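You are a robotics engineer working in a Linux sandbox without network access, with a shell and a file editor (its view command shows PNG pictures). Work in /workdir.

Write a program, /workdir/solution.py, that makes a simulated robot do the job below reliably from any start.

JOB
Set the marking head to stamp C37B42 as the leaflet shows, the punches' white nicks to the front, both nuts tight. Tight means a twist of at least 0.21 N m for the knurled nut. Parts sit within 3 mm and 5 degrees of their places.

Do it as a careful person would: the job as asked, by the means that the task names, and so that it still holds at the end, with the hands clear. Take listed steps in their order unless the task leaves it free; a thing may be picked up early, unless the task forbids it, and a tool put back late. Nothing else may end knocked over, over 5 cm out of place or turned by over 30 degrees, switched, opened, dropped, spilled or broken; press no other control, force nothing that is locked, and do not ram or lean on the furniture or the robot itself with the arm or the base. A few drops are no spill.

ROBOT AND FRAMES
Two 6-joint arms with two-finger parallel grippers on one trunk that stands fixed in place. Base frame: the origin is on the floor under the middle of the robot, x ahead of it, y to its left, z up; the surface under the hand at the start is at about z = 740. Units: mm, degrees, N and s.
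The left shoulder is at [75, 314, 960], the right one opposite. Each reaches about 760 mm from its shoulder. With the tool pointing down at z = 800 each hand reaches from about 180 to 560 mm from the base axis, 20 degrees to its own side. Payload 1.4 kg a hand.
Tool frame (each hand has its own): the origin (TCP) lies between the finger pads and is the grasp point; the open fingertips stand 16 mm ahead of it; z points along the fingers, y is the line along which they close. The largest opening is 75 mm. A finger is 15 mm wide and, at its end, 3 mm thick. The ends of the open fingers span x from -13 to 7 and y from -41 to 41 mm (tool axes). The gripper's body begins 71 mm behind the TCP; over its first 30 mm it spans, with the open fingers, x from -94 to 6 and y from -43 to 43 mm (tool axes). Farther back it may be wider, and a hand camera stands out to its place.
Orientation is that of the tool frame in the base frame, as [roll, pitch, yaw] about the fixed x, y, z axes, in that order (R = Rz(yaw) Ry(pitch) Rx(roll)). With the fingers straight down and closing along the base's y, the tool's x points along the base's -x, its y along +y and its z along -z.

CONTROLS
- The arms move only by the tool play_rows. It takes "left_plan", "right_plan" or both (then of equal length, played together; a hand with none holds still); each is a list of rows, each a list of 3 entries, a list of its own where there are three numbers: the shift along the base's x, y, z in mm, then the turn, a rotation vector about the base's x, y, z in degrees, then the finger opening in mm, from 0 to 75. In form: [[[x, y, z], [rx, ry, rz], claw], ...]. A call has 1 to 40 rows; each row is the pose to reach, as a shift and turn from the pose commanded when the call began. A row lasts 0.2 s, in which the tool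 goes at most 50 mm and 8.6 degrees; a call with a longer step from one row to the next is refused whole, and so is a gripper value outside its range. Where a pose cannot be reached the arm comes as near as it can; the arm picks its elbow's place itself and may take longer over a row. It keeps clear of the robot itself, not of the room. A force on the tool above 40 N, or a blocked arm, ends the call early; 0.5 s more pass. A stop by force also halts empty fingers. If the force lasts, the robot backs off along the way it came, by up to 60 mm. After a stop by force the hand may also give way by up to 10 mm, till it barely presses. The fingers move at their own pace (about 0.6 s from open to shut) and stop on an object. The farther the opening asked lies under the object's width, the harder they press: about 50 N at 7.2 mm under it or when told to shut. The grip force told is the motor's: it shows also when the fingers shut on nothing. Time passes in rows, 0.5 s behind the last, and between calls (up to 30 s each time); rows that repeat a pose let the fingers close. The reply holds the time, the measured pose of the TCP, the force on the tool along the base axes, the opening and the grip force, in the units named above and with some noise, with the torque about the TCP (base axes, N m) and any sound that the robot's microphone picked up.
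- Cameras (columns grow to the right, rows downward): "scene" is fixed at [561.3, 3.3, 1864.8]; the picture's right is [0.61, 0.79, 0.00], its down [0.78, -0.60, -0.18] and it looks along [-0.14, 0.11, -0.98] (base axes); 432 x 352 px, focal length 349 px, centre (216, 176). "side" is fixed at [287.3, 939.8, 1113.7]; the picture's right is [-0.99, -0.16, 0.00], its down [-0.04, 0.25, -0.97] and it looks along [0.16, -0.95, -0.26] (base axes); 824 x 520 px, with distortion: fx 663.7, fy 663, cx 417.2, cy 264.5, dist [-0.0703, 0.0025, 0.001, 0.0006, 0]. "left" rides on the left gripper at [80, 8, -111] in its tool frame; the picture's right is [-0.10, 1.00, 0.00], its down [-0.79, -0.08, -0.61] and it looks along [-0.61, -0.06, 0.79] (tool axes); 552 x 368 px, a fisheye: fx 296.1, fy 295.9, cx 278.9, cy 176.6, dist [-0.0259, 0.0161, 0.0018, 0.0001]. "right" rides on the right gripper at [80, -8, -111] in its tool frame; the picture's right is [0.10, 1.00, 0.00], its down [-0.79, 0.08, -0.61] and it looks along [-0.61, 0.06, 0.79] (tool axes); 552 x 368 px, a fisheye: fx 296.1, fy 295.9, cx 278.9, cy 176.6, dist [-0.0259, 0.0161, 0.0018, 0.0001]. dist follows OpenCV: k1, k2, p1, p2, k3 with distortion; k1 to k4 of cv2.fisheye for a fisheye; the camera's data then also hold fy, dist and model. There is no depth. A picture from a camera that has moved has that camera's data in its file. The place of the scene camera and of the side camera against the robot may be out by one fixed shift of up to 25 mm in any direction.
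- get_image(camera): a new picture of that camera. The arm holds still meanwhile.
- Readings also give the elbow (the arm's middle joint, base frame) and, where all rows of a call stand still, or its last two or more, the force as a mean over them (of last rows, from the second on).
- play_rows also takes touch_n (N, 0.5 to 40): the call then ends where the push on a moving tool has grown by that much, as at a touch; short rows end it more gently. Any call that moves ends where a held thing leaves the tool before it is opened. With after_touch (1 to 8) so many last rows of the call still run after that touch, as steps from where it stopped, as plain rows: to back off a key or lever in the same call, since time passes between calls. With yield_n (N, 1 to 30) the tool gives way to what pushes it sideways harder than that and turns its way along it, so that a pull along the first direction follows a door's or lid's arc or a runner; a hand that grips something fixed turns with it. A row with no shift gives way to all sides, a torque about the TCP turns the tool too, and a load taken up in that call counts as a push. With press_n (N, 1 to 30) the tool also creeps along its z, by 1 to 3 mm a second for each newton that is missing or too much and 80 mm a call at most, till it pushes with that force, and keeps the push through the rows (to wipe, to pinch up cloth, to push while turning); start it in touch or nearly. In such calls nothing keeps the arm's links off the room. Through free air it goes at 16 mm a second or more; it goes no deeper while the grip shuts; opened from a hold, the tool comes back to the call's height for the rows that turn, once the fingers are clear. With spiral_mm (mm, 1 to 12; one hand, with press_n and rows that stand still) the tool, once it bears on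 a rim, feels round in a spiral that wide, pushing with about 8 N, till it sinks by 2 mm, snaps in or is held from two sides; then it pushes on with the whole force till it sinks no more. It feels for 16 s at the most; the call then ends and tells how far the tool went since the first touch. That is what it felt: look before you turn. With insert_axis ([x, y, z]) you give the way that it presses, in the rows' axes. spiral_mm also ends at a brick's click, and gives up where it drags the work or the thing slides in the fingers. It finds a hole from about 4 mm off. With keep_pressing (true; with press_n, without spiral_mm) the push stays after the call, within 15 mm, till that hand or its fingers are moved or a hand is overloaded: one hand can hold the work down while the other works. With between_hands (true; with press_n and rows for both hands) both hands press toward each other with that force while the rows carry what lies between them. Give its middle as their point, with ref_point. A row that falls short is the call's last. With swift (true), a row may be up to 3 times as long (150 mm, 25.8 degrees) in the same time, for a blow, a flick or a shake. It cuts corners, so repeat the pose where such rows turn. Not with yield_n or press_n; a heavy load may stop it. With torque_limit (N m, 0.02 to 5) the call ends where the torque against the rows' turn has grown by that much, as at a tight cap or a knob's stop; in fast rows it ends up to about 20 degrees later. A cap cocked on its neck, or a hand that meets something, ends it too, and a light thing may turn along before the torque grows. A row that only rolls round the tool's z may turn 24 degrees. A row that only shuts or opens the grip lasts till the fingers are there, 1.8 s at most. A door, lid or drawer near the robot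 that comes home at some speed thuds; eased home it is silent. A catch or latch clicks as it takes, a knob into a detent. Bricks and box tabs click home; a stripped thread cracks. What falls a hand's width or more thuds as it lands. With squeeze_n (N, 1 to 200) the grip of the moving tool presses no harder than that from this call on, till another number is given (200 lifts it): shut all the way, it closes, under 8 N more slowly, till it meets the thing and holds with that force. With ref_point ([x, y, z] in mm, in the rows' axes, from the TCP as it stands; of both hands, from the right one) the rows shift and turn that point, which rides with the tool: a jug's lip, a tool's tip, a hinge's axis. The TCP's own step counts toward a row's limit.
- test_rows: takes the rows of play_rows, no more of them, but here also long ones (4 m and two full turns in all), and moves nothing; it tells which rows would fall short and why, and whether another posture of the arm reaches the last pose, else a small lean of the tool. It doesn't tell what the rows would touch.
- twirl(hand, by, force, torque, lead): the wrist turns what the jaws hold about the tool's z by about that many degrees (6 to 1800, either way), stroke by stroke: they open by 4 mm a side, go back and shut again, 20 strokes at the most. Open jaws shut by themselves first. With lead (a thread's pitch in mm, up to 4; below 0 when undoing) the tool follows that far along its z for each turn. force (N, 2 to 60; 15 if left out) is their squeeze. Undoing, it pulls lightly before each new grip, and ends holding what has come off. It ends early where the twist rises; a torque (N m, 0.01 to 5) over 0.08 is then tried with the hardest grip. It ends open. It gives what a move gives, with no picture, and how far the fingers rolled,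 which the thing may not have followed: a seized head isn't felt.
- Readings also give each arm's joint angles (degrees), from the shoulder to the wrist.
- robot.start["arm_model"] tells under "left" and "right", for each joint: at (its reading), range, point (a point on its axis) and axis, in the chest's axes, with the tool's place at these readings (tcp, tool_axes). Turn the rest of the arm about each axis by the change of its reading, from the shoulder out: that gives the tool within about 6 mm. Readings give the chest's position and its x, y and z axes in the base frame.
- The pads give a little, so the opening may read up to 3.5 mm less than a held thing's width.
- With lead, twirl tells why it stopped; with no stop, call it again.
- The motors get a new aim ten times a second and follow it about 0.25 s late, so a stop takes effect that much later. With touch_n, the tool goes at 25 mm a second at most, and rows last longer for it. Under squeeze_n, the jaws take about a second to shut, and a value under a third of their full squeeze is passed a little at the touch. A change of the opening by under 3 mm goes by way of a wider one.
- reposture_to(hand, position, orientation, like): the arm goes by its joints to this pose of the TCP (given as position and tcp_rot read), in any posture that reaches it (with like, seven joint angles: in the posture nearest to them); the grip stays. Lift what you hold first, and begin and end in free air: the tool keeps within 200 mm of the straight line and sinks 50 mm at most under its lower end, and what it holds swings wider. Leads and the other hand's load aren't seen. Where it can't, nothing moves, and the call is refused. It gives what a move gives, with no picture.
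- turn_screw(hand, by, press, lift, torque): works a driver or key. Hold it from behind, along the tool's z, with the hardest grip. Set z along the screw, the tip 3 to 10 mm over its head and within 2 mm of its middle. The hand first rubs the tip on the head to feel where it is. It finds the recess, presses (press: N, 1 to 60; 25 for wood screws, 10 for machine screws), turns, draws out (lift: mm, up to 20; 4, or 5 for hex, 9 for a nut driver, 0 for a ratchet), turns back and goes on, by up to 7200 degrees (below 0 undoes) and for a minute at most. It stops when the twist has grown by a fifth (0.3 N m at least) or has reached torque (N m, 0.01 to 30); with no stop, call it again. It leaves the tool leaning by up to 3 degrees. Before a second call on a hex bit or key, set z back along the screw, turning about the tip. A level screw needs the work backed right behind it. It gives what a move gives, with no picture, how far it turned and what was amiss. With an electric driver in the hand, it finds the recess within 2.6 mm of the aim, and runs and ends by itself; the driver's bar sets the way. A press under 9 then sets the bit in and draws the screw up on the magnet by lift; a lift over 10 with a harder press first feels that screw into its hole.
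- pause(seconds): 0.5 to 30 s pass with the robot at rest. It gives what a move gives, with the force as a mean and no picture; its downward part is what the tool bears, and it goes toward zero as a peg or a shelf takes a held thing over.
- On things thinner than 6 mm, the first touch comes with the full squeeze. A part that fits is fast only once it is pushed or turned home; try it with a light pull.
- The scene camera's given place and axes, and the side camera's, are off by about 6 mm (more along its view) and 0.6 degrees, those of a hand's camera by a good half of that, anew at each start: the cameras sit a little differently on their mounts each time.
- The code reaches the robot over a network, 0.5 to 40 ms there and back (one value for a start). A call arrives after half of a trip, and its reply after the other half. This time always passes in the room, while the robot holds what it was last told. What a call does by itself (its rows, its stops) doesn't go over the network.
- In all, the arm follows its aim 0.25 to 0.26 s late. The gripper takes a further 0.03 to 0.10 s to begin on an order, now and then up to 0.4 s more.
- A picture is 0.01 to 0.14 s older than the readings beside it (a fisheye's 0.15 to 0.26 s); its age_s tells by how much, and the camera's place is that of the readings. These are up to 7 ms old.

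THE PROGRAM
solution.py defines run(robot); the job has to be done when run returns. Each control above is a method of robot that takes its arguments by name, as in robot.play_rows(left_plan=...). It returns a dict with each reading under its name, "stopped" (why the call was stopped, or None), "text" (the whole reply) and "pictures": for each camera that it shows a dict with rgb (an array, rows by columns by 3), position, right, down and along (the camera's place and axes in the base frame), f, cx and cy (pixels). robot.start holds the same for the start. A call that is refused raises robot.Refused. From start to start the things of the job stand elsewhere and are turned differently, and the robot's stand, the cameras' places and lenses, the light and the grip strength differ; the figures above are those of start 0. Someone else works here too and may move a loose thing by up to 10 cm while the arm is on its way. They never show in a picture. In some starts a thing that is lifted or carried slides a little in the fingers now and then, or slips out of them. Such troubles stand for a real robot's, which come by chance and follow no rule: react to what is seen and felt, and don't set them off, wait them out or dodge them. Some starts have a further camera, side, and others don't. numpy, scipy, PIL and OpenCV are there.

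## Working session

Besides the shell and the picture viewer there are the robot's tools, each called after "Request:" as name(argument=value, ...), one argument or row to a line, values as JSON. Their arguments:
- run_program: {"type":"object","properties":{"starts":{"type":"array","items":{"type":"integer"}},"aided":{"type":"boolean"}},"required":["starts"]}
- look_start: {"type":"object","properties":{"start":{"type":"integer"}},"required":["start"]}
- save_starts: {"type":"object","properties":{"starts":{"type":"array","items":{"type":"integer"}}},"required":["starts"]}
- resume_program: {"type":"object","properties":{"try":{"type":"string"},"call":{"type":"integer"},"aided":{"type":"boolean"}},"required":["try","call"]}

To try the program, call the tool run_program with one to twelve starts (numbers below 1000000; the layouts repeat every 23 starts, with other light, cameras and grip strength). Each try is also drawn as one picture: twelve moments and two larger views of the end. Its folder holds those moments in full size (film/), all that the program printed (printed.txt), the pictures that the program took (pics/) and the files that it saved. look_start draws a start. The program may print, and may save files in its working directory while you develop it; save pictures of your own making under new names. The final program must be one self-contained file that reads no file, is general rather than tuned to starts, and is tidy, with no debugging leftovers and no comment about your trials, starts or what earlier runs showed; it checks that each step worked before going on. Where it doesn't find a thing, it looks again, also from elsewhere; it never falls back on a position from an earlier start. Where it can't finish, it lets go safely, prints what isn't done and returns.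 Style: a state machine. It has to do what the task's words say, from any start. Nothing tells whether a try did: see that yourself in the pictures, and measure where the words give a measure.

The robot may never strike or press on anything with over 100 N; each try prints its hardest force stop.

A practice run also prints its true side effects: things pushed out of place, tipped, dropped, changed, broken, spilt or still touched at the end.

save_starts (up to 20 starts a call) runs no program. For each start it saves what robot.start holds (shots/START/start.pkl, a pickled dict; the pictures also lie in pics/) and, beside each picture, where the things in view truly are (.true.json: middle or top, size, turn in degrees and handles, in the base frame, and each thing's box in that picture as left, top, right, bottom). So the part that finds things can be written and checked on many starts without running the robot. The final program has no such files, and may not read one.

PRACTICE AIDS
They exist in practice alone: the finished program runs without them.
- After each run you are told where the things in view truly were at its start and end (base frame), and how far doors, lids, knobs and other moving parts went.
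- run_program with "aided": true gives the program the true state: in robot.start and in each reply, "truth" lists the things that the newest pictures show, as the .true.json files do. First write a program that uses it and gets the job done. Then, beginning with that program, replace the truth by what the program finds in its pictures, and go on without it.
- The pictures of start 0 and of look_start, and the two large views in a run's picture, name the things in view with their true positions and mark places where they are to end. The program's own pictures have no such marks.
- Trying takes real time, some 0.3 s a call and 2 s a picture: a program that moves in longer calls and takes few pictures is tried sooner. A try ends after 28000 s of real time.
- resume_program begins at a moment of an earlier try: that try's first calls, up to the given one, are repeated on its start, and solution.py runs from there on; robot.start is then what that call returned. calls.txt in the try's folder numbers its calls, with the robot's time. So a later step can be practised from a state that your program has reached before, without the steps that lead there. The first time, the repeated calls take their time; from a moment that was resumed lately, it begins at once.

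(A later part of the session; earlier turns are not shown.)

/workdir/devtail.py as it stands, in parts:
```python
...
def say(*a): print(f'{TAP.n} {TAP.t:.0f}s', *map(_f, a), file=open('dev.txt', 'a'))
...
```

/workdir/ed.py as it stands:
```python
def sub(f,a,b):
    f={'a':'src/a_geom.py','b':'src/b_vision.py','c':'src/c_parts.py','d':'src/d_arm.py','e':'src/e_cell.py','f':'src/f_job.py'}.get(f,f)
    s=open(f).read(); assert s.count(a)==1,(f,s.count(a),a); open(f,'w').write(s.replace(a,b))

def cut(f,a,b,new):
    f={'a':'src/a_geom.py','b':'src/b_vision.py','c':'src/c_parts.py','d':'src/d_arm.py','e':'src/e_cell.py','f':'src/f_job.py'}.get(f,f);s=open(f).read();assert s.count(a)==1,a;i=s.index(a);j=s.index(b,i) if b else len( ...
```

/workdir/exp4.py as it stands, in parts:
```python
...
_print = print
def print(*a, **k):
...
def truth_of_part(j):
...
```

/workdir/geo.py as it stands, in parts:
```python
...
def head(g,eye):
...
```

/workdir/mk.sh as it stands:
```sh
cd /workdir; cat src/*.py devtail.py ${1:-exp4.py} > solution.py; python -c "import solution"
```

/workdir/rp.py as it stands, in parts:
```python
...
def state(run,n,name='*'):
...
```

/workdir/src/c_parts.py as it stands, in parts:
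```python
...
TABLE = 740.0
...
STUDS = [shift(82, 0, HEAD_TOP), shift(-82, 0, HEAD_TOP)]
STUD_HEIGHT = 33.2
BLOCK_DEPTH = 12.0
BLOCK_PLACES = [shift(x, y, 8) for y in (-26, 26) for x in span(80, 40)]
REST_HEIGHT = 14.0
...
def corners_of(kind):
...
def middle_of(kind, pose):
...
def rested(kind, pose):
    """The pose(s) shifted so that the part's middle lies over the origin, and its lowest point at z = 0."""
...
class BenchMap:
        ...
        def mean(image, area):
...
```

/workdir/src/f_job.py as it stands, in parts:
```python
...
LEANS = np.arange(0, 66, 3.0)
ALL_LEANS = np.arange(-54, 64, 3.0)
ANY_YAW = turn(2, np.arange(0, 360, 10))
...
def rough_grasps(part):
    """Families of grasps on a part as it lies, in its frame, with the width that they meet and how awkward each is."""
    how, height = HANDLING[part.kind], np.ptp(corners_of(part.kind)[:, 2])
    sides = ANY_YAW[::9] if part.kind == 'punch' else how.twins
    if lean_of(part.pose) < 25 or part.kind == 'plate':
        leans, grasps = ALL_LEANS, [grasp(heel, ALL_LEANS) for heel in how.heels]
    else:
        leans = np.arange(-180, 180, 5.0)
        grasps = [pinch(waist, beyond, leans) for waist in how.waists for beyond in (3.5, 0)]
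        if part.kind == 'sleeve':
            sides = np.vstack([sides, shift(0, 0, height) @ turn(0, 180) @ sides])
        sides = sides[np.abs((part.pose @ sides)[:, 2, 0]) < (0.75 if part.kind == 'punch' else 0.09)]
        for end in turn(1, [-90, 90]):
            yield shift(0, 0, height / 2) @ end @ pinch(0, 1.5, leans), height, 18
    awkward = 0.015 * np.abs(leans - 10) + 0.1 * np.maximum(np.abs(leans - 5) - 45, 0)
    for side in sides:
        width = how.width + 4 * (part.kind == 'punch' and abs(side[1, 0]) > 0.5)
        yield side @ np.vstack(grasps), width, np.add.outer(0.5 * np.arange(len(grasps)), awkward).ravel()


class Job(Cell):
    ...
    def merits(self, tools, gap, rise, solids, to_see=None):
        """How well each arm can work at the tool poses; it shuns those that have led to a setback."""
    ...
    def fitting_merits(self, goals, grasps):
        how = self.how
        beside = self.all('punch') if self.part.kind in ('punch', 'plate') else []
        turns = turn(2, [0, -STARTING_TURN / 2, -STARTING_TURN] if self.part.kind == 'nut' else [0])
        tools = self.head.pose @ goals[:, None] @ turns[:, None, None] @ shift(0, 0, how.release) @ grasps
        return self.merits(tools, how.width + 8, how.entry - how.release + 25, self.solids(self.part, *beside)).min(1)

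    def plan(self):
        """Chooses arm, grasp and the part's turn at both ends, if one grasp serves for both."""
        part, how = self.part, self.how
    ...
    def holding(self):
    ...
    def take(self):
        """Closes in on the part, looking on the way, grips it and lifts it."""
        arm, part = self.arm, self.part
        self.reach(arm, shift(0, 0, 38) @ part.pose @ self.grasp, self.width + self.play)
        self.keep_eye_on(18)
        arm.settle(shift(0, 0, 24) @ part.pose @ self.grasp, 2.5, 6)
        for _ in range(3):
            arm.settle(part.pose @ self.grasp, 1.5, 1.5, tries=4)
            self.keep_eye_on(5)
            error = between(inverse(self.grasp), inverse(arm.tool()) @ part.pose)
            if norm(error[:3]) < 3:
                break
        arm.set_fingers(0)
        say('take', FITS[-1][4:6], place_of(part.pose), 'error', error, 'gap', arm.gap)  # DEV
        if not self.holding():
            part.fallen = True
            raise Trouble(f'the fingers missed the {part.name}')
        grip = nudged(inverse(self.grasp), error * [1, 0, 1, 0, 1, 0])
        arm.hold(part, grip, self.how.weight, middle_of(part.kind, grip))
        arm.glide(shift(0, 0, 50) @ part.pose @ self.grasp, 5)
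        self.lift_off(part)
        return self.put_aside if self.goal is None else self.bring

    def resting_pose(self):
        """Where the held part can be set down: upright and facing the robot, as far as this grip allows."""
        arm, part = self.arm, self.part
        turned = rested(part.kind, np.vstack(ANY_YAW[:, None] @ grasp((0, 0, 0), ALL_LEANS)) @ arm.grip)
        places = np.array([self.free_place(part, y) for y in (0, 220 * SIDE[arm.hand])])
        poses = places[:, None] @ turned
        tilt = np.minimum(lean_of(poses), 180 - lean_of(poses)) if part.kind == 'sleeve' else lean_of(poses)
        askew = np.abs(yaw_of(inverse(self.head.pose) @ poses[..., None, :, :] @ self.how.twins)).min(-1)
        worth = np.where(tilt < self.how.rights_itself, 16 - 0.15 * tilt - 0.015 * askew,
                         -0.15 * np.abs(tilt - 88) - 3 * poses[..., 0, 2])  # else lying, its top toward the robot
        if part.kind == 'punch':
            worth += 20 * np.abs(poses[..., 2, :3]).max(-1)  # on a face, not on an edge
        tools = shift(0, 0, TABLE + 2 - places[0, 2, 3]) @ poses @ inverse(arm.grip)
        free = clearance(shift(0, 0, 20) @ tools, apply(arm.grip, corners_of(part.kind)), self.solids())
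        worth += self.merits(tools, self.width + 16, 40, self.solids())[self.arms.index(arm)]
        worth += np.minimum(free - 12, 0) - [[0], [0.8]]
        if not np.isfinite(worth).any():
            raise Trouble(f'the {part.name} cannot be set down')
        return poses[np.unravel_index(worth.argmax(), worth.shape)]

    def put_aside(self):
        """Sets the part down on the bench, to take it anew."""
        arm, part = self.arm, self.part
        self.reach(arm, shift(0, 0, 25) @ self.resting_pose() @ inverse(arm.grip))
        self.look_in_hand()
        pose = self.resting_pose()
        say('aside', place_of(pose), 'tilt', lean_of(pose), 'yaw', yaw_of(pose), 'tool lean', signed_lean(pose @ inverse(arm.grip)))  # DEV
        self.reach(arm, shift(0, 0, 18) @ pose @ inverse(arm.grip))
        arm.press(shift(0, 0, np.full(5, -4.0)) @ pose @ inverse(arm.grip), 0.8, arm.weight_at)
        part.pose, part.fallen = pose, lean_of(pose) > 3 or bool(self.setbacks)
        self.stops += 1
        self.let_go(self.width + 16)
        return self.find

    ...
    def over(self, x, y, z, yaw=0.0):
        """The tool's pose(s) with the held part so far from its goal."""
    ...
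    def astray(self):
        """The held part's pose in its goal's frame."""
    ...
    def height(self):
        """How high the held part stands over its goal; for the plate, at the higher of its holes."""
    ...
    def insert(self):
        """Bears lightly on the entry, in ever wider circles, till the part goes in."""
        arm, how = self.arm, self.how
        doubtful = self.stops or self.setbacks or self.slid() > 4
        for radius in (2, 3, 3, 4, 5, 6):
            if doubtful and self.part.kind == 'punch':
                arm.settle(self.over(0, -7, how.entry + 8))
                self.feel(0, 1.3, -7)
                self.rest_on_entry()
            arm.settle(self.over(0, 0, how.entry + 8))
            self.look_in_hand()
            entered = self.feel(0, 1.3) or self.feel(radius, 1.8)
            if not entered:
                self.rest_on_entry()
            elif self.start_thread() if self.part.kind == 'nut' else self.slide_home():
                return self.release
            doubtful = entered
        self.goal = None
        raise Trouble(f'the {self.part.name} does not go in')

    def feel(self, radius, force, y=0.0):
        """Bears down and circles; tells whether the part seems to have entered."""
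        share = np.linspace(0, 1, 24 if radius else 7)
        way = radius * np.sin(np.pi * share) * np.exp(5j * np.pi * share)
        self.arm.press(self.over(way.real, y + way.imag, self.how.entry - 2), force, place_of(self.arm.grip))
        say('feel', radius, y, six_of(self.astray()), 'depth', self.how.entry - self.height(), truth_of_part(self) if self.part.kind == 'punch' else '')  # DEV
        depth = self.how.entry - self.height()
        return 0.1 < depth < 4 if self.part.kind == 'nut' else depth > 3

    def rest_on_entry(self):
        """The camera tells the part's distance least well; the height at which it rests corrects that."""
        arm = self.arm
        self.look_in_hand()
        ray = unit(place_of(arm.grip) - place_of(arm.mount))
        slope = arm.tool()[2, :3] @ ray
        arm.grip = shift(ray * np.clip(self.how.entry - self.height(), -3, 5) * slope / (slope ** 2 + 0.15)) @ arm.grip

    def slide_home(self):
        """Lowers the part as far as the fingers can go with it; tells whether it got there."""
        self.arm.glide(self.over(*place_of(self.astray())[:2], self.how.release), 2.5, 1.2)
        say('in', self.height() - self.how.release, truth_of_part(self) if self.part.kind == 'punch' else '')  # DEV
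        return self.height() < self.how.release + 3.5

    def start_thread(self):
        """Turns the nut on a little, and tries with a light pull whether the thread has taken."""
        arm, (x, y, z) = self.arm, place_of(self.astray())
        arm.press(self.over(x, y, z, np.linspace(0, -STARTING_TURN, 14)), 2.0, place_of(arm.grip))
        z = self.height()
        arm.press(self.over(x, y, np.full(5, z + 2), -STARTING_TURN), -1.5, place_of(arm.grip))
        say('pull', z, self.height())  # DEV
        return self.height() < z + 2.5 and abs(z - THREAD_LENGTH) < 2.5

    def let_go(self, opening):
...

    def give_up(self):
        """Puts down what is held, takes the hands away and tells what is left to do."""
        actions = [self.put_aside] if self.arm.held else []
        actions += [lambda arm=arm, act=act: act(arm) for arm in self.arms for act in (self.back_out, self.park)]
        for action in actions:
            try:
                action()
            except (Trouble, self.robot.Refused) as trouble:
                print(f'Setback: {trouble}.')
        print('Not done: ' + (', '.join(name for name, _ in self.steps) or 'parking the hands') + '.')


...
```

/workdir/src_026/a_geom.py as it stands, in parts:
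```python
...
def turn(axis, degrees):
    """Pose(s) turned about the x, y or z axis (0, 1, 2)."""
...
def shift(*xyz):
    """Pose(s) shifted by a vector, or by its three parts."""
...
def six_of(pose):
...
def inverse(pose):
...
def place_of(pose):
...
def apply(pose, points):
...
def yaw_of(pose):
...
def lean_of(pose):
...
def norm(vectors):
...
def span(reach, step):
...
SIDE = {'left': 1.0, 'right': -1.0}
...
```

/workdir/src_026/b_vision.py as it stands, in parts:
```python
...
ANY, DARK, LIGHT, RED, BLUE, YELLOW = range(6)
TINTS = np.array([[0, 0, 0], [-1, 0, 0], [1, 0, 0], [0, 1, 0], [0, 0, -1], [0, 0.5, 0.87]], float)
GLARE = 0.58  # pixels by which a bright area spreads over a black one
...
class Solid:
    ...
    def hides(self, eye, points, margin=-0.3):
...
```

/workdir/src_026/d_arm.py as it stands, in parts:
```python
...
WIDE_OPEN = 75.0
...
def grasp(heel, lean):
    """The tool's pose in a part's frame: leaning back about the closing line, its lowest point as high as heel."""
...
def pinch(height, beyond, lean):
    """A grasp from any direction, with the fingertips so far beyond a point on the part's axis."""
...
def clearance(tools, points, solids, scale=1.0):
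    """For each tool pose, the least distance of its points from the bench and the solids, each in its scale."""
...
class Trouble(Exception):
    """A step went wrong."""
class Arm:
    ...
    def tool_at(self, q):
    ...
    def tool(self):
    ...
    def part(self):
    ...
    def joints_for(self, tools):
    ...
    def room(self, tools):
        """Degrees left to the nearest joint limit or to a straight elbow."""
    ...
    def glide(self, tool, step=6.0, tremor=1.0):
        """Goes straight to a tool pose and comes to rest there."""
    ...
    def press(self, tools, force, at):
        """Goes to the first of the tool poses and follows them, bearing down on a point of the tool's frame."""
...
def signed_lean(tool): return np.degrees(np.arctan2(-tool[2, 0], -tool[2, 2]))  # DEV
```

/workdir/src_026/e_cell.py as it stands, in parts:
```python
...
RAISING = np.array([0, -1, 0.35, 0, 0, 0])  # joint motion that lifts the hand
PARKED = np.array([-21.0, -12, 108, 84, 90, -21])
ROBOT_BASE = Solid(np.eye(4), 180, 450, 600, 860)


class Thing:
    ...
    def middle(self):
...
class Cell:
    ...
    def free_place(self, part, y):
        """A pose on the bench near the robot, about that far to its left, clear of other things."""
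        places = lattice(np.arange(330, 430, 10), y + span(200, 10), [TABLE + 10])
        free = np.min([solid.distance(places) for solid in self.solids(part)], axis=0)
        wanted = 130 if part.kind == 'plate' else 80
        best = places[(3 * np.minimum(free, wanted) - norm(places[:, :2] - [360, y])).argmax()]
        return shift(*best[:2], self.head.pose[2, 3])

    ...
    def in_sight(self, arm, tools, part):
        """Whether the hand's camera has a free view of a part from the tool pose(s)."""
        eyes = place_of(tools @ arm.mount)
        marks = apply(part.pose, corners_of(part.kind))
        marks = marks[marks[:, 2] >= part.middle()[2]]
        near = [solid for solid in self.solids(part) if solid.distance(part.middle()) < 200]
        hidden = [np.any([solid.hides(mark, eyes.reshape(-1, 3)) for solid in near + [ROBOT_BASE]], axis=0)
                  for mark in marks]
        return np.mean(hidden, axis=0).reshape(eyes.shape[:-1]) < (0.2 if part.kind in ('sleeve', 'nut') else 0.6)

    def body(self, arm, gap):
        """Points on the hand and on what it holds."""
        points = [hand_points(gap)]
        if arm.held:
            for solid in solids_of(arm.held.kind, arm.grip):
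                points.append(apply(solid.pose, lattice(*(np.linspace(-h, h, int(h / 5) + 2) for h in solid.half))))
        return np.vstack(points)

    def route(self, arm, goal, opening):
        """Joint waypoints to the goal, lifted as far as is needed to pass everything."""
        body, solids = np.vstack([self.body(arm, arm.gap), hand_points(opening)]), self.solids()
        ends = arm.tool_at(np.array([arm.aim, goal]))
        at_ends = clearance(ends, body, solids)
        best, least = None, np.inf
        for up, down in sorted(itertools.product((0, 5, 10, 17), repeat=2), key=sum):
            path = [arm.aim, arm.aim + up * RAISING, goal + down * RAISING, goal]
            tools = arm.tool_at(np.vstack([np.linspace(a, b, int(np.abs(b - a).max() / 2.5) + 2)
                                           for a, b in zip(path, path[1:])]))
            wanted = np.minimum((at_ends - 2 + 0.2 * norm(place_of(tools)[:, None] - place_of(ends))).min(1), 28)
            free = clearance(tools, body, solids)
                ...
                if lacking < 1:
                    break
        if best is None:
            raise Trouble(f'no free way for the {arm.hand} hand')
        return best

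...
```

View /workdir/pics/a.png

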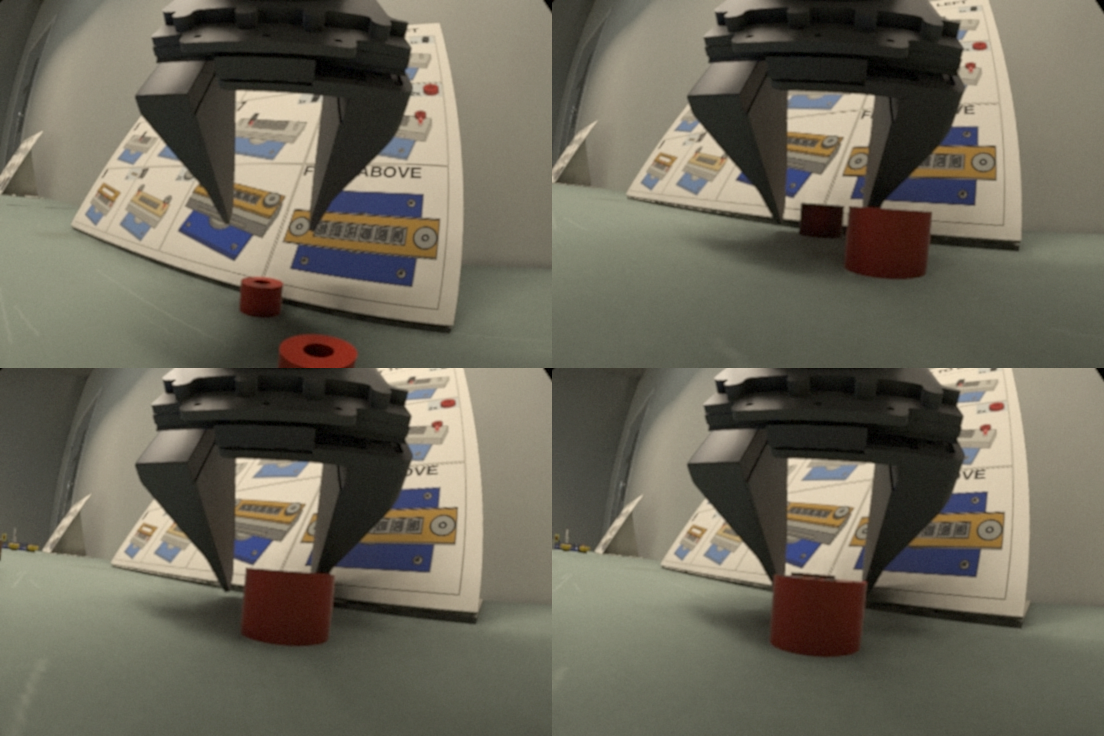

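```bash
cd /workdir && python - <<'E'
from ed import *
sub('b',"[1, 0, 0], [0, 1, 0], [0, 0, -1]","[1, 0, 0], [-0.12, 1, 0], [0, 0, -1]")
cut('e','''        hidden = [np.any([solid.hides(mark''','''    def body(self''','''        hidden = np.mean([np.any([solid.hides(mark, eyes.reshape(-1, 3)) for solid in near + [ROBOT_BASE]], axis=0)
                          for mark in marks], axis=0).reshape(eyes.shape[:-1])
        if part.kind in ('sleeve', 'nut'):
            return (hidden < 0.2) & (eyes[..., 2] > marks[:, 2].max() + 12)
        return hidden < 0.6

''')
sub('c',"STUD_HEIGHT = 33.2\n","STUD_HEIGHT = 33.2\nSHANK_HEIGHT = 24.0  # where a stud's thread ends\n")
cut('f','''    def feel(self, radius''','''    def rest_on_entry''','''    def feel(self, level, radius=0.0, y=0.0):
        """Bears down lightly at a level, and circles; tells whether the part seems to have got past it."""
        share = np.linspace(0, 1, 24 if radius else 7)
        way = radius * np.sin(np.pi * share) * np.exp(5j * np.pi * share)
        self.arm.press(self.over(way.real, y + way.imag, level - 2), 1.8 if radius else 1.3, place_of(self.arm.grip))
        say('feel', radius, y, six_of(self.astray()), 'depth', level - self.height(), truth_of_part(self) if self.part.kind == 'punch' else '')  # DEV
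        depth = level - self.height()
        return 0.1 < depth < 4 if self.part.kind == 'nut' else depth > 3

''')
sub('f',"self.feel(0, 1.3, -7)","self.feel(how.entry, y=-7)")
sub('f',"self.feel(0, 1.3) or self.feel(radius, 1.8)","self.feel(how.entry) or self.feel(how.entry, radius)")
cut('f','''        self.arm.glide(self.over(*place_of(self.astray())[:2], self.how.release)''','''    def start_thread''','''        how = self.how
        if self.part.kind == 'sleeve' and not any(self.feel(SHANK_HEIGHT - 1, radius) for radius in (0, 1.5, 2.5, 3.5)):
            return False
        self.arm.glide(self.over(*place_of(self.astray())[:2], how.release), 2.5, 1.2)
        say('in', self.height() - self.how.release, truth_of_part(self) if self.part.kind == 'punch' else '')  # DEV
        return self.height() < how.release + max(3.5, (how.entry - how.release) / 4)

''')
E
grep -E "plan|aside|make_out|PRINT|TRUTH" runs/026_start8/dev.txt | cut -c1-200 | sed -n 1,40p; echo; grep -E "plan|aside|make_out|PRINT|TRUTH|DROP" runs/026_start25/dev.txt | cut -c1-200 | tail -42 | head -24
```

```text
34 54s plan punch C left direct lean 33.0 0 merit 0.98 0.92 [423.5 216.8 747.2] -2 0
57 92s plan punch 3 left direct lean 30.0 0 merit 0.99 0.87 [477.5 253.7 748.6] -1 0
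82 134s plan punch 7 left direct lean 27.0 0 merit 0.99 0.92 [428.4 336.5 746.6] -2 0
105 174s plan punch B left direct lean 24.0 0 merit 0.99 0.93 [426.5 258.3 745.3] -2 0
129 215s plan punch 4 left direct lean 21.0 0 merit 0.98 0.94 [477.5 214.5 746.2] -2 0
141 234s PRINT Setback: dev drop.
141 234s TRUTH [[[476.0 203.0 770.0] -93.0 0]]
153 255s make_out punch 4 3 0.97 166 0.71 [478.3 214.0 765.0] 1.5 -92.3
153 255s plan punch 4 left direct lean 33.0 0 merit 0.98 0.94 [478.3 214.0 743.5] -2 0
180 305s plan punch 2 left direct lean 18.0 0 merit 1 0.93 [479.6 294.5 746.2] -2 0
190 322s PRINT Setback: the left arm stopped: stopped in row 11 (left hand): the held thing left the tool; the commanded pose is now the measured one.
190 322s TRUTH [[[488.0 283.0 769.0] -94.0 71]]
203 341s make_out punch 2 3 1.0 223 0.79 [485.8 295.6 765.2] 72.3 -91.8
203 341s plan punch 2 left detour lean -7.3 from top 65.0 merit 0.58 [465.3 296.1 758.7] 16 16
214 370s PRINT Setback: the left arm stopped: stopped in row 10 (left hand): the held thing left the tool; the commanded pose is now the measured one.
214 370s TRUTH [[[529.0 247.0 748.0] 102.0 90]]
227 392s make_out punch 2 3 1.1 188 0.85 [524.5 259.9 743.5] 90.1 131.3
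227 392s plan punch 2 left detour lean -0 from top 90.0 merit -2.9 [503.0 260.6 743.5] 20 16
249 442s aside [348.6 -29.2 746.3] tilt 89.0 yaw -144.8 tool lean 3.0
252 453s TRUTH before [[[327.0 -43.0 749.0] -154.0 86]] mine [332.1 -42.3 749.3] 89.5
254 457s TRUTH after [[[328.0 -43.0 748.0] 28.0 90]]
268 490s make_out punch 2 3 0.79 240 0.67 [333.5 -38.3 752.1] 84.9 169.4
268 490s plan punch 2 left detour lean -15.0 from top 75.0 merit -0.47 [351.7 -26.8 752.1] 20 16
282 520s aside [350.2 -32.8 746.4] tilt 88.3 yaw 176.6 tool lean -15.0
285 530s TRUTH before [[[329.0 -43.0 748.0] 10.0 91]] mine [332.9 -41.5 749.7] 88.9
287 535s TRUTH after [[[329.0 -43.0 748.0] 18.0 90]]
301 568s make_out punch 2 3 0.82 240 0.68 [336.4 -38.0 753.6] 92.1 46.2
301 568s plan punch 2 left detour lean -15.0 from top 75.0 merit -0.49 [356.4 -30.2 753.6] 20 16
315 598s aside [350.2 -32.7 746.3] tilt 87.2 yaw -159.3 tool lean -12.0
318 610s TRUTH before [[[327.0 -42.0 749.0] -159.0 88]] mine [332.2 -40.2 747.4] 87.7
320 614s TRUTH after [[[328.0 -42.0 748.0] 19.0 90]]
334 647s make_out punch 2 3 0.85 240 0.58 [333.8 -38.3 752.8] 90.4 -53.1
334 647s plan punch 2 left detour lean -15.0 from top 75.0 merit -0.49 [354.0 -30.8 752.8] 20 16
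354 686s aside [350.1 -32.4 746.4] tilt 86.9 yaw -169.7 tool lean -9.0
357 697s TRUTH before [[[328.0 -43.0 750.0] -163.0 84]] mine [331.8 -41.6 748.0] 87.4
359 701s TRUTH after [[[329.0 -43.0 748.0] 19.0 90]]
373 734s make_out punch 2 3 0.87 220 0.58 [334.6 -38.7 753.2] 87.8 -116.6
373 734s plan punch 2 left detour lean -15.0 from top 75.0 merit -0.49 [354.9 -31.6 753.2] 20 16
393 772s aside [350.2 -32.7 746.3] tilt 89.6 yaw -157.4 tool lean -15.0
396 782s TRUTH before [[[328.0 -42.0 748.0] 34.0 90]] mine [331.8 -40.2 746.8] 90.2

82 135s plan punch 7 left direct lean 15.0 0 merit 0.92 0.95 [457.2 404.8 746.1] -25 0
105 174s plan punch B left direct lean 15.0 0 merit 0.94 0.95 [424.3 332.7 744.9] -25 0
116 194s DROP punch B [454.7 286.7 838.4]
118 196s PRINT Setback: dev drop.
118 196s TRUTH [[[457.0 332.0 768.0] 158.0 90]]
130 218s make_out punch B 3 0.7 188 0.69 [454.5 325.4 765.3] 93.9 -127.4
134 228s make_out punch B 4 0.86 263 0.61 [454.4 325.2 765.5] 93.5 61.4
134 228s plan punch B left detour lean 5.0 from top 95.0 merit -3.5 [441.5 308.0 765.5] 20 16
148 267s aside [358.6 10.7 745.8] tilt 88.7 yaw 18.5 tool lean 9.0
151 278s TRUTH before [[[353.0 6.0 749.0] 35.0 87]] mine [342.4 -1.0 747.2] 89.1
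153 282s TRUTH after [[[353.0 7.0 748.0] -149.0 90]]
166 311s make_out punch B 3 0.8 253 0.82 [345.3 0.42 747.2] 88.2 27.7
171 328s make_out punch B 4 0.81 334 0.82 [345.2 0.37 746.9] 89.0 32.9
175 340s make_out punch B 5 0.84 415 0.85 [345.2 0.56 747.0] 88.5 29.1
175 340s plan punch B left detour lean -25.0 from top 65.0 merit 0.09 [363.8 11.3 747.0] 20 16
185 370s PRINT Setback: no free way for the left hand.
185 370s TRUTH [[[353.0 8.0 794.0] -43.0 90]]
185 370s PRINT Setback: no free way for the left hand.
185 370s TRUTH [[[353.0 8.0 794.0] -43.0 90]]
185 370s PRINT Setback: no free way for the left hand.
185 370s TRUTH [[[353.0 8.0 794.0] -43.0 90]]
185 370s PRINT Setback: no free way for the left hand.
185 370s TRUTH [[[353.0 8.0 794.0] -43.0 90]]
185 370s PRINT Setback: no free way for the left hand.
```

```bash
cd /workdir && cat re_.py lib.py | head -40; cat > t.py <<'E'
from rp import *
j=state('026_start25',186,'recover');arm=j.arm
print(arm.aim, signed_lean(arm.tool()), place_of(arm.tool()))
pose=j.resting_pose();tool=shift(0,0,25)@pose@inverse(arm.grip);goal=arm.joints_for(tool)
print(goal,signed_lean(tool),place_of(tool),lean_of(pose))
body,solids=np.vstack([j.body(arm,arm.gap)]),j.solids()
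for up,down in ((0,0),(10,10),(17,17),(25,25),(35,35)):
    path=[arm.aim,arm.aim+up*RAISING,goal+down*RAISING,goal]
    tools=arm.tool_at(np.vstack([np.linspace(a,b,6) for a,b in zip(path,path[1:])]))
    print(up,clearance(tools,body,solids).round(),clearance(tools,body,solids[1:]).round())
E
python t.py
```

```text
from off import *
import os
def say(*a): pass
class _U(pickle.Unpickler):
    def persistent_load(s,k): return None if k=='TAP' else globals()[k]
def job(run,i=-1,name='recover'):
    f=sorted(_g.glob(f'runs/{run}/st/*_{name}.pkl'))[i]; return _U(open(f,'rb')).load()
import glob as _g, lib
lib.say=say
import glob as _g
exec(''.join(open(f).read() for f in sorted(_g.glob('/workdir/src/*.py'))))
from vw import *
def draw(v,E,s=2,im=None,col=(255,0,255)):
    im=up(v.rgb,s) if im is None else im
    for u in v.project(E.points): cv2.circle(im,tuple(np.int32(((u+.5)*s-.5)*16).tolist()),14,col,-1,cv2.LINE_AA,4)
    return im
def truth(i):
    import json
    return json.load(open(f'shots/{i}/pics/000_scene.true.json'))['things']
def start(i): return pickle.load(open(f'shots/{i}/start.pkl','rb'))
[ 63.08  41.53  96.02  43.38 116.2  -85.99] -24.91995399870926 [333.8   -4.36 805.25]
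[ 51.05  32.14 121.8   45.03 149.34 112.66] 59.99999999999999 [322.65 161.24 797.94] 4.956054333486654
0 [ 22.  22.  22.  22.  22.  22.  22.  32.  40. -18. -34.  18.  18.  18.  18.  18.  18.  18.] [49. 49. 49. 49. 49. 49. 49. 51. 45. 28. 16. 23. 23. 23. 23. 23. 23. 23.]
10 [ 22.  24.  29.  33.  35.  39.  39.  54.  60.   8. -24.  19.  19.  19.  19.  19.  19.  18.] [ 49.  59.  69.  79.  90. 100. 100.  93.  82.  64.  52.  58.  58.  51.  44.  37.  30.  23.]
17 [ 22.  27.  33.  39.  50.  60.  60.  68.  72.  28. -14.  18.  18.  19.  19.  19.  19.  18.] [ 49.  66.  84. 101. 117. 127. 127. 120. 107.  87.  76.  81.  81.  70.  58.  47.  35.  23.]
25 [22. 32. 39. 54. 70. 88. 88. 92. 90. 49. 11. 20. 20. 18. 19. 19. 19. 18.] [ 49.  74. 100. 121. 137. 151. 151. 149. 134. 113. 101. 105. 105.  90.  74.  58.  40.  23.]
35 [ 22.  33.  51.  73.  99. 124. 124. 126. 112.  71.  38.  31.  31.  21.  19.  19.  19.  18.] [ 49.  85. 118. 141. 161. 184. 184. 185. 165. 141. 130. 126. 126. 114.  93.  71.  47.  23.]
```

```bash
cd /workdir && python - <<'E'
from ed import *
sub('e',"PARKED = np.array([-21.0, -12, 108, 84, 90, -21])\n","PARKED = np.array([-21.0, -12, 108, 84, 90, -21])\nALOFT = np.array([10.0, 88, 72, 90])  # the four middle joints with the hand high over the bench\n")
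cut('e','''        for up, down in sorted(itertools.product((0, 5, 10, 17)''','''        if best is None:
            raise Trouble(f'no free''','''        for up, down, aloft in sorted(itertools.product((0, 5, 10, 17), (0, 5, 10, 17), (0, 40)), key=sum):
            overhead = [np.r_[q[0], ALOFT, q[5]] for q in (arm.aim, goal) if aloft]
            path = [arm.aim, arm.aim + up * RAISING, *overhead, goal + down * RAISING, goal]
            tools = arm.tool_at(np.vstack([np.linspace(a, b, int(np.abs(b - a).max() / 2.5) + 2)
                                           for a, b in zip(path, path[1:])]))
            wanted = np.minimum((at_ends - 2 + 0.2 * norm(place_of(tools)[:, None] - place_of(ends))).min(1), 28)
            free = clearance(tools, body, solids)
            lacking = max((wanted - free).max(), 0)
            cost = lacking + 0.2 * (up + down + aloft)
            if cost < least and free.min() >= min(at_ends.min() - 3, 8):
                best, least = path, cost
            if least < 1 + 0.2 * (up + down + aloft):
                break
''')
# askew grasps
sub('f','''            yield shift(0, 0, height / 2) @ end @ pinch(0, 1.5, leans), height, 18
''','''            yield shift(0, 0, height / 2) @ end @ pinch(0, 1.5, leans), height, 18
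        for askew in inverse(part.pose) @ shift(part.middle()) @ turn(2, span(45, 15) - 90):
            yield askew @ pinch(0, 1.5, LEANS), np.ptp(corners_of(part.kind) @ askew[:3, 0]), 30
''')
sub('f','''        if not self.holding():
            part.fallen = True
            raise Trouble(f'the fingers missed the {part.name}')
''','''        if lean_of(part.pose) > 25 and 10 < arm.gap < self.width - 4:
            self.width = arm.gap + 1  # it lay askew, and the fingers have turned it
        if not self.holding():
            part.fallen = True
            raise Trouble(f'the fingers missed the {part.name}')
''')
cut('f','''    def resting_pose(self):''','''    def put_aside''','''    def righting_merits(self, poses):
        """How well the part, lying at the poses, could be taken from its top end to be stood up."""
        along = shift(middle_of(self.part.kind, poses)) @ turn(2, np.degrees(np.arctan2(poses[:, 1, 2], poses[:, 0, 2])))
        tools = along @ (turn(2, [90, -90]) @ pinch(0, -1, np.array([45.0, -30])))[:, None]
        return self.merits(tools, self.width + 16, 50, self.solids()).max((0, 1))

    def resting_pose(self):
        """Where the held part can be set down: upright and facing the robot, or else so that it can be stood up next."""
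        arm, part = self.arm, self.part
        turned = rested(part.kind, np.vstack(ANY_YAW[:, None] @ grasp((0, 0, 0), ALL_LEANS)) @ arm.grip)
        places = np.array([self.free_place(part, y * SIDE[arm.hand]) for y in (0, 220, -130)])
        poses = places[:, None] @ turned
        tilt = np.minimum(lean_of(poses), 180 - lean_of(poses)) if part.kind == 'sleeve' else lean_of(poses)
        askew = np.abs(yaw_of(inverse(self.head.pose) @ poses[..., None, :, :] @ self.how.twins)).min(-1)
        stands = tilt < self.how.rights_itself
        worth = np.where(stands, 16 - 0.15 * tilt - 0.015 * askew, -0.15 * np.abs(tilt - 88))
        if part.kind == 'punch':
            worth += 20 * np.abs(poses[..., 2, :3]).max(-1)  # on a face, not on an edge
        tools = shift(0, 0, 2) @ poses @ inverse(arm.grip)
        free = clearance(shift(0, 0, 20) @ tools, apply(arm.grip, corners_of(part.kind)), self.solids())
        worth += self.merits(tools, self.width + 16, 40, self.solids())[self.arms.index(arm)]
        worth += np.minimum(free - 12, 0) - [[0], [0.8], [0.8]]
        if not np.isfinite(worth).any():
            raise Trouble(f'the {part.name} cannot be set down')
        halfway = ~stands & (worth > worth.max() - 4)
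        if halfway.any():
            worth[halfway] += 2 * self.righting_merits(poses[halfway]).clip(-1) + 2
        best = poses[np.unravel_index(worth.argmax(), worth.shape)]
        return shift(0, 0, self.head.pose[2, 3] - TABLE) @ best

''')
sub('e',"return shift(*best[:2], self.head.pose[2, 3])","return shift(*best[:2], TABLE)")
cut('f','''    def give_up(self):''','''        for action in actions''','''    def unload(self):
        """Empties the hand: at a free place if it can get there, or else right below it."""
        arm = self.arm
        if arm.held and self.holding():
            try:
                self.put_aside()
            except Trouble:
                below = shift(0, 0, -np.arange(0, 300, 2.0)) @ arm.tool()
                free = (clearance(below, self.body(arm, arm.gap), self.solids()) > 2) & (arm.room(below) > 3)
                arm.glide(below[max(free.argmin() - 1, 0)], 3)
        if arm.held:
            self.let_go(min(arm.gap + 10, WIDE_OPEN))

    def give_up(self):
        """Puts down what is held, takes the hands away and tells what is left to do."""
        actions = [self.unload] + [functools.partial(act, arm) for arm in self.arms for act in (self.back_out, self.park)]
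''')
E
(python fall_test.py 1 30 > /tmp/f1.txt 2>&1 &  python fall_test.py 2 30 > /tmp/f2.txt 2>&1; wait); cut -c1-200 /tmp/f1.txt /tmp/f2.txt
```

```text
Still running in the background as job /tmp/bash_jobs.1000/e90ccdb10bb8 (pid 7321).
```

```bash
cut -c1-200 /tmp/f1.txt /tmp/f2.txt
```

```text
10 sleeve [430. -95. 751.] t90 ax-108  sl:l~45>(366,5,t90) sl:l~-40>(360,0,t179) sl:r15  39
14 sleeve [ 433. -270.  748.] t0 ax0  sl:r15  1
22 block [467. 206. 770.] t90 ax-180  7:l~55>(360,0,t1) 7:r24  13
6 nut [ 497. -266.  744.] t180 ax0  nu:r~-35>(363,-10,t91) nu:l~45>(359,-1,t6) nu:r15[r220]  40
12 nut [ 535. -174.  755.] t90 ax-167  nu:r~45>(359,1,t6) nu:r18[r150]  20
11 block [472. 241. 782.] t180 ax80  2:l~-50>(360,21,t88) 2:r~50>(360,0,t1) 2:l18  33
5 nut [ 536. -262.  744.] t180 ax0  nu:r~-35>(362,-10,t91) nu:l~45>(361,1,t6) nu:r15[r220]  38
0 bench [462. 138. 762.] t180 ax0  7:l~55>(371,19,t92) 7:r~50>(360,-0,t1) 7:l15  31
13 pocket [418. 206. 769.] t67 ax20  B:l~-17>(360,-0,t1) B:r21  17
20 block [469. 298. 782.] t180 ax-31  2:l~55>(364,6,t92) 2:r~50>(350,-10,t1) 2:l18  34
18 nut [387. -53. 755.] t90 ax4  nu:r~-5>(367,-8,t88) nu:r~-40>(360,0,t1) nu:l24[l125]  32
0 pocket [499. 292. 769.] t67 ax12  4:l~-2>(358,0,t5) 4:l15  17
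20 nut [ 469. -161.  755.] t90 ax33  nu:r~5>(357,-18,t89) nu:l~45>(350,-10,t3) nu:r18[r150]  39
3 bench [573.  56. 748.] t90 ax74  Setback: neither arm can take the punch 3. Not done: punch 3. 8
17 bench [520. 120. 750.] t90 ax-173  7:l~-10>(376,-14,t90) 7:l~50>(360,0,t1) 7:r24  34
16 bench [474. 110. 762.] t180 ax0  B:l~40>(357,-30,t101) B:r~50>(350,-50,t1) B:l24  34
16 nut [ 512. -290.  755.] t90 ax-80  nu:r~-35>(349,-50,t4) nu:r18[r150]  21
17 bench [584. 181. 748.] t90 ax-165  3:l~50>(360,-0,t1) 3:r21  15
5 bench [479.  87. 762.] t180 ax0  7:r~55>(367,-20,t92) 7:l~50>(360,-0,t1) 7:r15  25
1 sleeve [462. -99. 751.] t90 ax-38  sl:l~50>(360,0,t179) sl:r15  14
15 bench [512.  90. 750.] t90 ax-56  Setback: neither arm can take the punch 3. Not done: punch 3. 8
14 pocket [519. 170. 769.] t67 ax-11  4:l~8>(354,36,t87) 4:r~50>(340,20,t1) 4:l21  26
13 bench [466.  53. 750.] t90 ax-34  C:r~-10>(376,-14,t88) C:l~50>(360,-0,t1) C:r15  26
8 bench [452. 135. 750.] t90 ax-179  Setback: neither arm can take the punch C. Not done: punch C. 8
7 bench [649. 126. 750.] t90 ax-116  2:l~30>(376,14,t90) 2:r~50>(360,-0,t1) 2:l15  31
19 bench [529.  79. 748.] t90 ax126  Setback: neither arm can take the punch C. Not done: punch C. 9
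2 block [411. 347. 770.] t90 ax66  B:l~-10>(354,16,t89) B:r~50>(340,-0,t1) B:l15  35
21 head [512.  49. 816.] t90 ax0  2:l~20>(374,16,t89) 2:l~-40>(360,-0,t1) 2:l18  33
7 bench [588.   1. 748.] t90 ax25  B:r~30>(374,-16,t87) B:r~-40>(360,-0,t1) B:r39  36
17 bench [500.  80. 748.] t90 ax-127  Setback: neither arm can take the punch C. Not done: punch C. 12
2 nut [ 419. -156.  755.] t90 ax-28  nu:r~-25>(338,-2,t14) nu:l24[l125]  19
8 pocket [485. 243. 769.] t67 ax-4  3:l~-2>(328,52,t8) 3:l33  15
14 nut [ 468. -140.  755.] t90 ax117  nu:r~15>(347,28,t87) nu:r~45>(341,18,t9) nu:r18[r150]  39
17 pocket [507. 216. 769.] t67 ax-29  4:l~-2>(358,0,t5) 4:l21  17
17 bench [477. 354. 762.] t180 ax0  7:l~-50>(371,19,t88) 7:r~50>(360,-0,t1) 7:r24  31
0 bench [422. 203. 750.] t90 ax-14  7:l~35>(367,20,t89) 7:r~50>(360,-0,t1) 7:l15  31
15 head [512. -10. 816.] t90 ax0  7:r~25>(374,-16,t88) 7:r~-40>(360,0,t1) 7:r24  32
22 sleeve [ 396. -225.  751.] t90 ax-23  sl:l~45>(359,-1,t174) sl:r18  14
5 nut [ 510. -374.  744.] t180 ax0  nu:r~-35>(362,-10,t91) nu:l~45>(361,1,t6) nu:r15[r220]  35
11 bench [407.  91. 762.] t180 ax0  B:r~50>(367,-20,t91) B:l~50>(330,210,t1) B:l18!  32
12 nut [ 589. -138.  755.] t90 ax108  nu:r~45>(367,-8,t90) nu:r~-40>(360,0,t1) nu:r18[r150]  46
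4 nut [ 543. -113.  755.] t90 ax-2  nu:r~40>(367,8,t90) nu:l~-40>(360,-0,t1) nu:r18[r150]  38
5 nut [ 497. -195.  755.] t90 ax115  Setback: neither arm can take the nut. Not done: nut. 8
14 nut [434. -70. 755.] t90 ax16  nu:r~15>(347,12,t87) nu:l~45>(339,19,t6) nu:r18[r150]  30
9 nut [ 421. -120.  755.] t90 ax-123  nu:r~45>(359,1,t6) nu:r24[r130]  15
21 block [556. 234. 770.] t90 ax12  4:l~10>(374,16,t88) 4:l~-40>(360,-0,t1) 4:l21  26
22 bench [502.  -6. 750.] t90 ax125  B:l~50>(360,0,t1) B:r24  10
10 nut [ 325. -205.  755.] t90 ax-66  nu:r~-40>(360,30,t1) nu:r15[r220]  15
5 sleeve [582. -52. 751.] t90 ax-2  sl:r~30>(362,-2,t159) sl:r15  14
11 block [390. 284. 770.] t90 ax-112  7:l~-40>(360,-0,t1) 7:r24  12
21 block [443. 263. 770.] t90 ax174  B:l~50>(360,-0,t1) B:r27  11
```

```bash
cd /workdir && kill -- -$(cat /tmp/bash_jobs.1000/e90ccdb10bb8/pid) 2>/dev/null; sh mk.sh exp4.py && rm -rf src_027 && cp -r src src_027 && df -h /workdir | tail -1 && du -sh runs
```

```text
/dev/vda        252G  5.7G   76G   7% /
4.1G	runs
```

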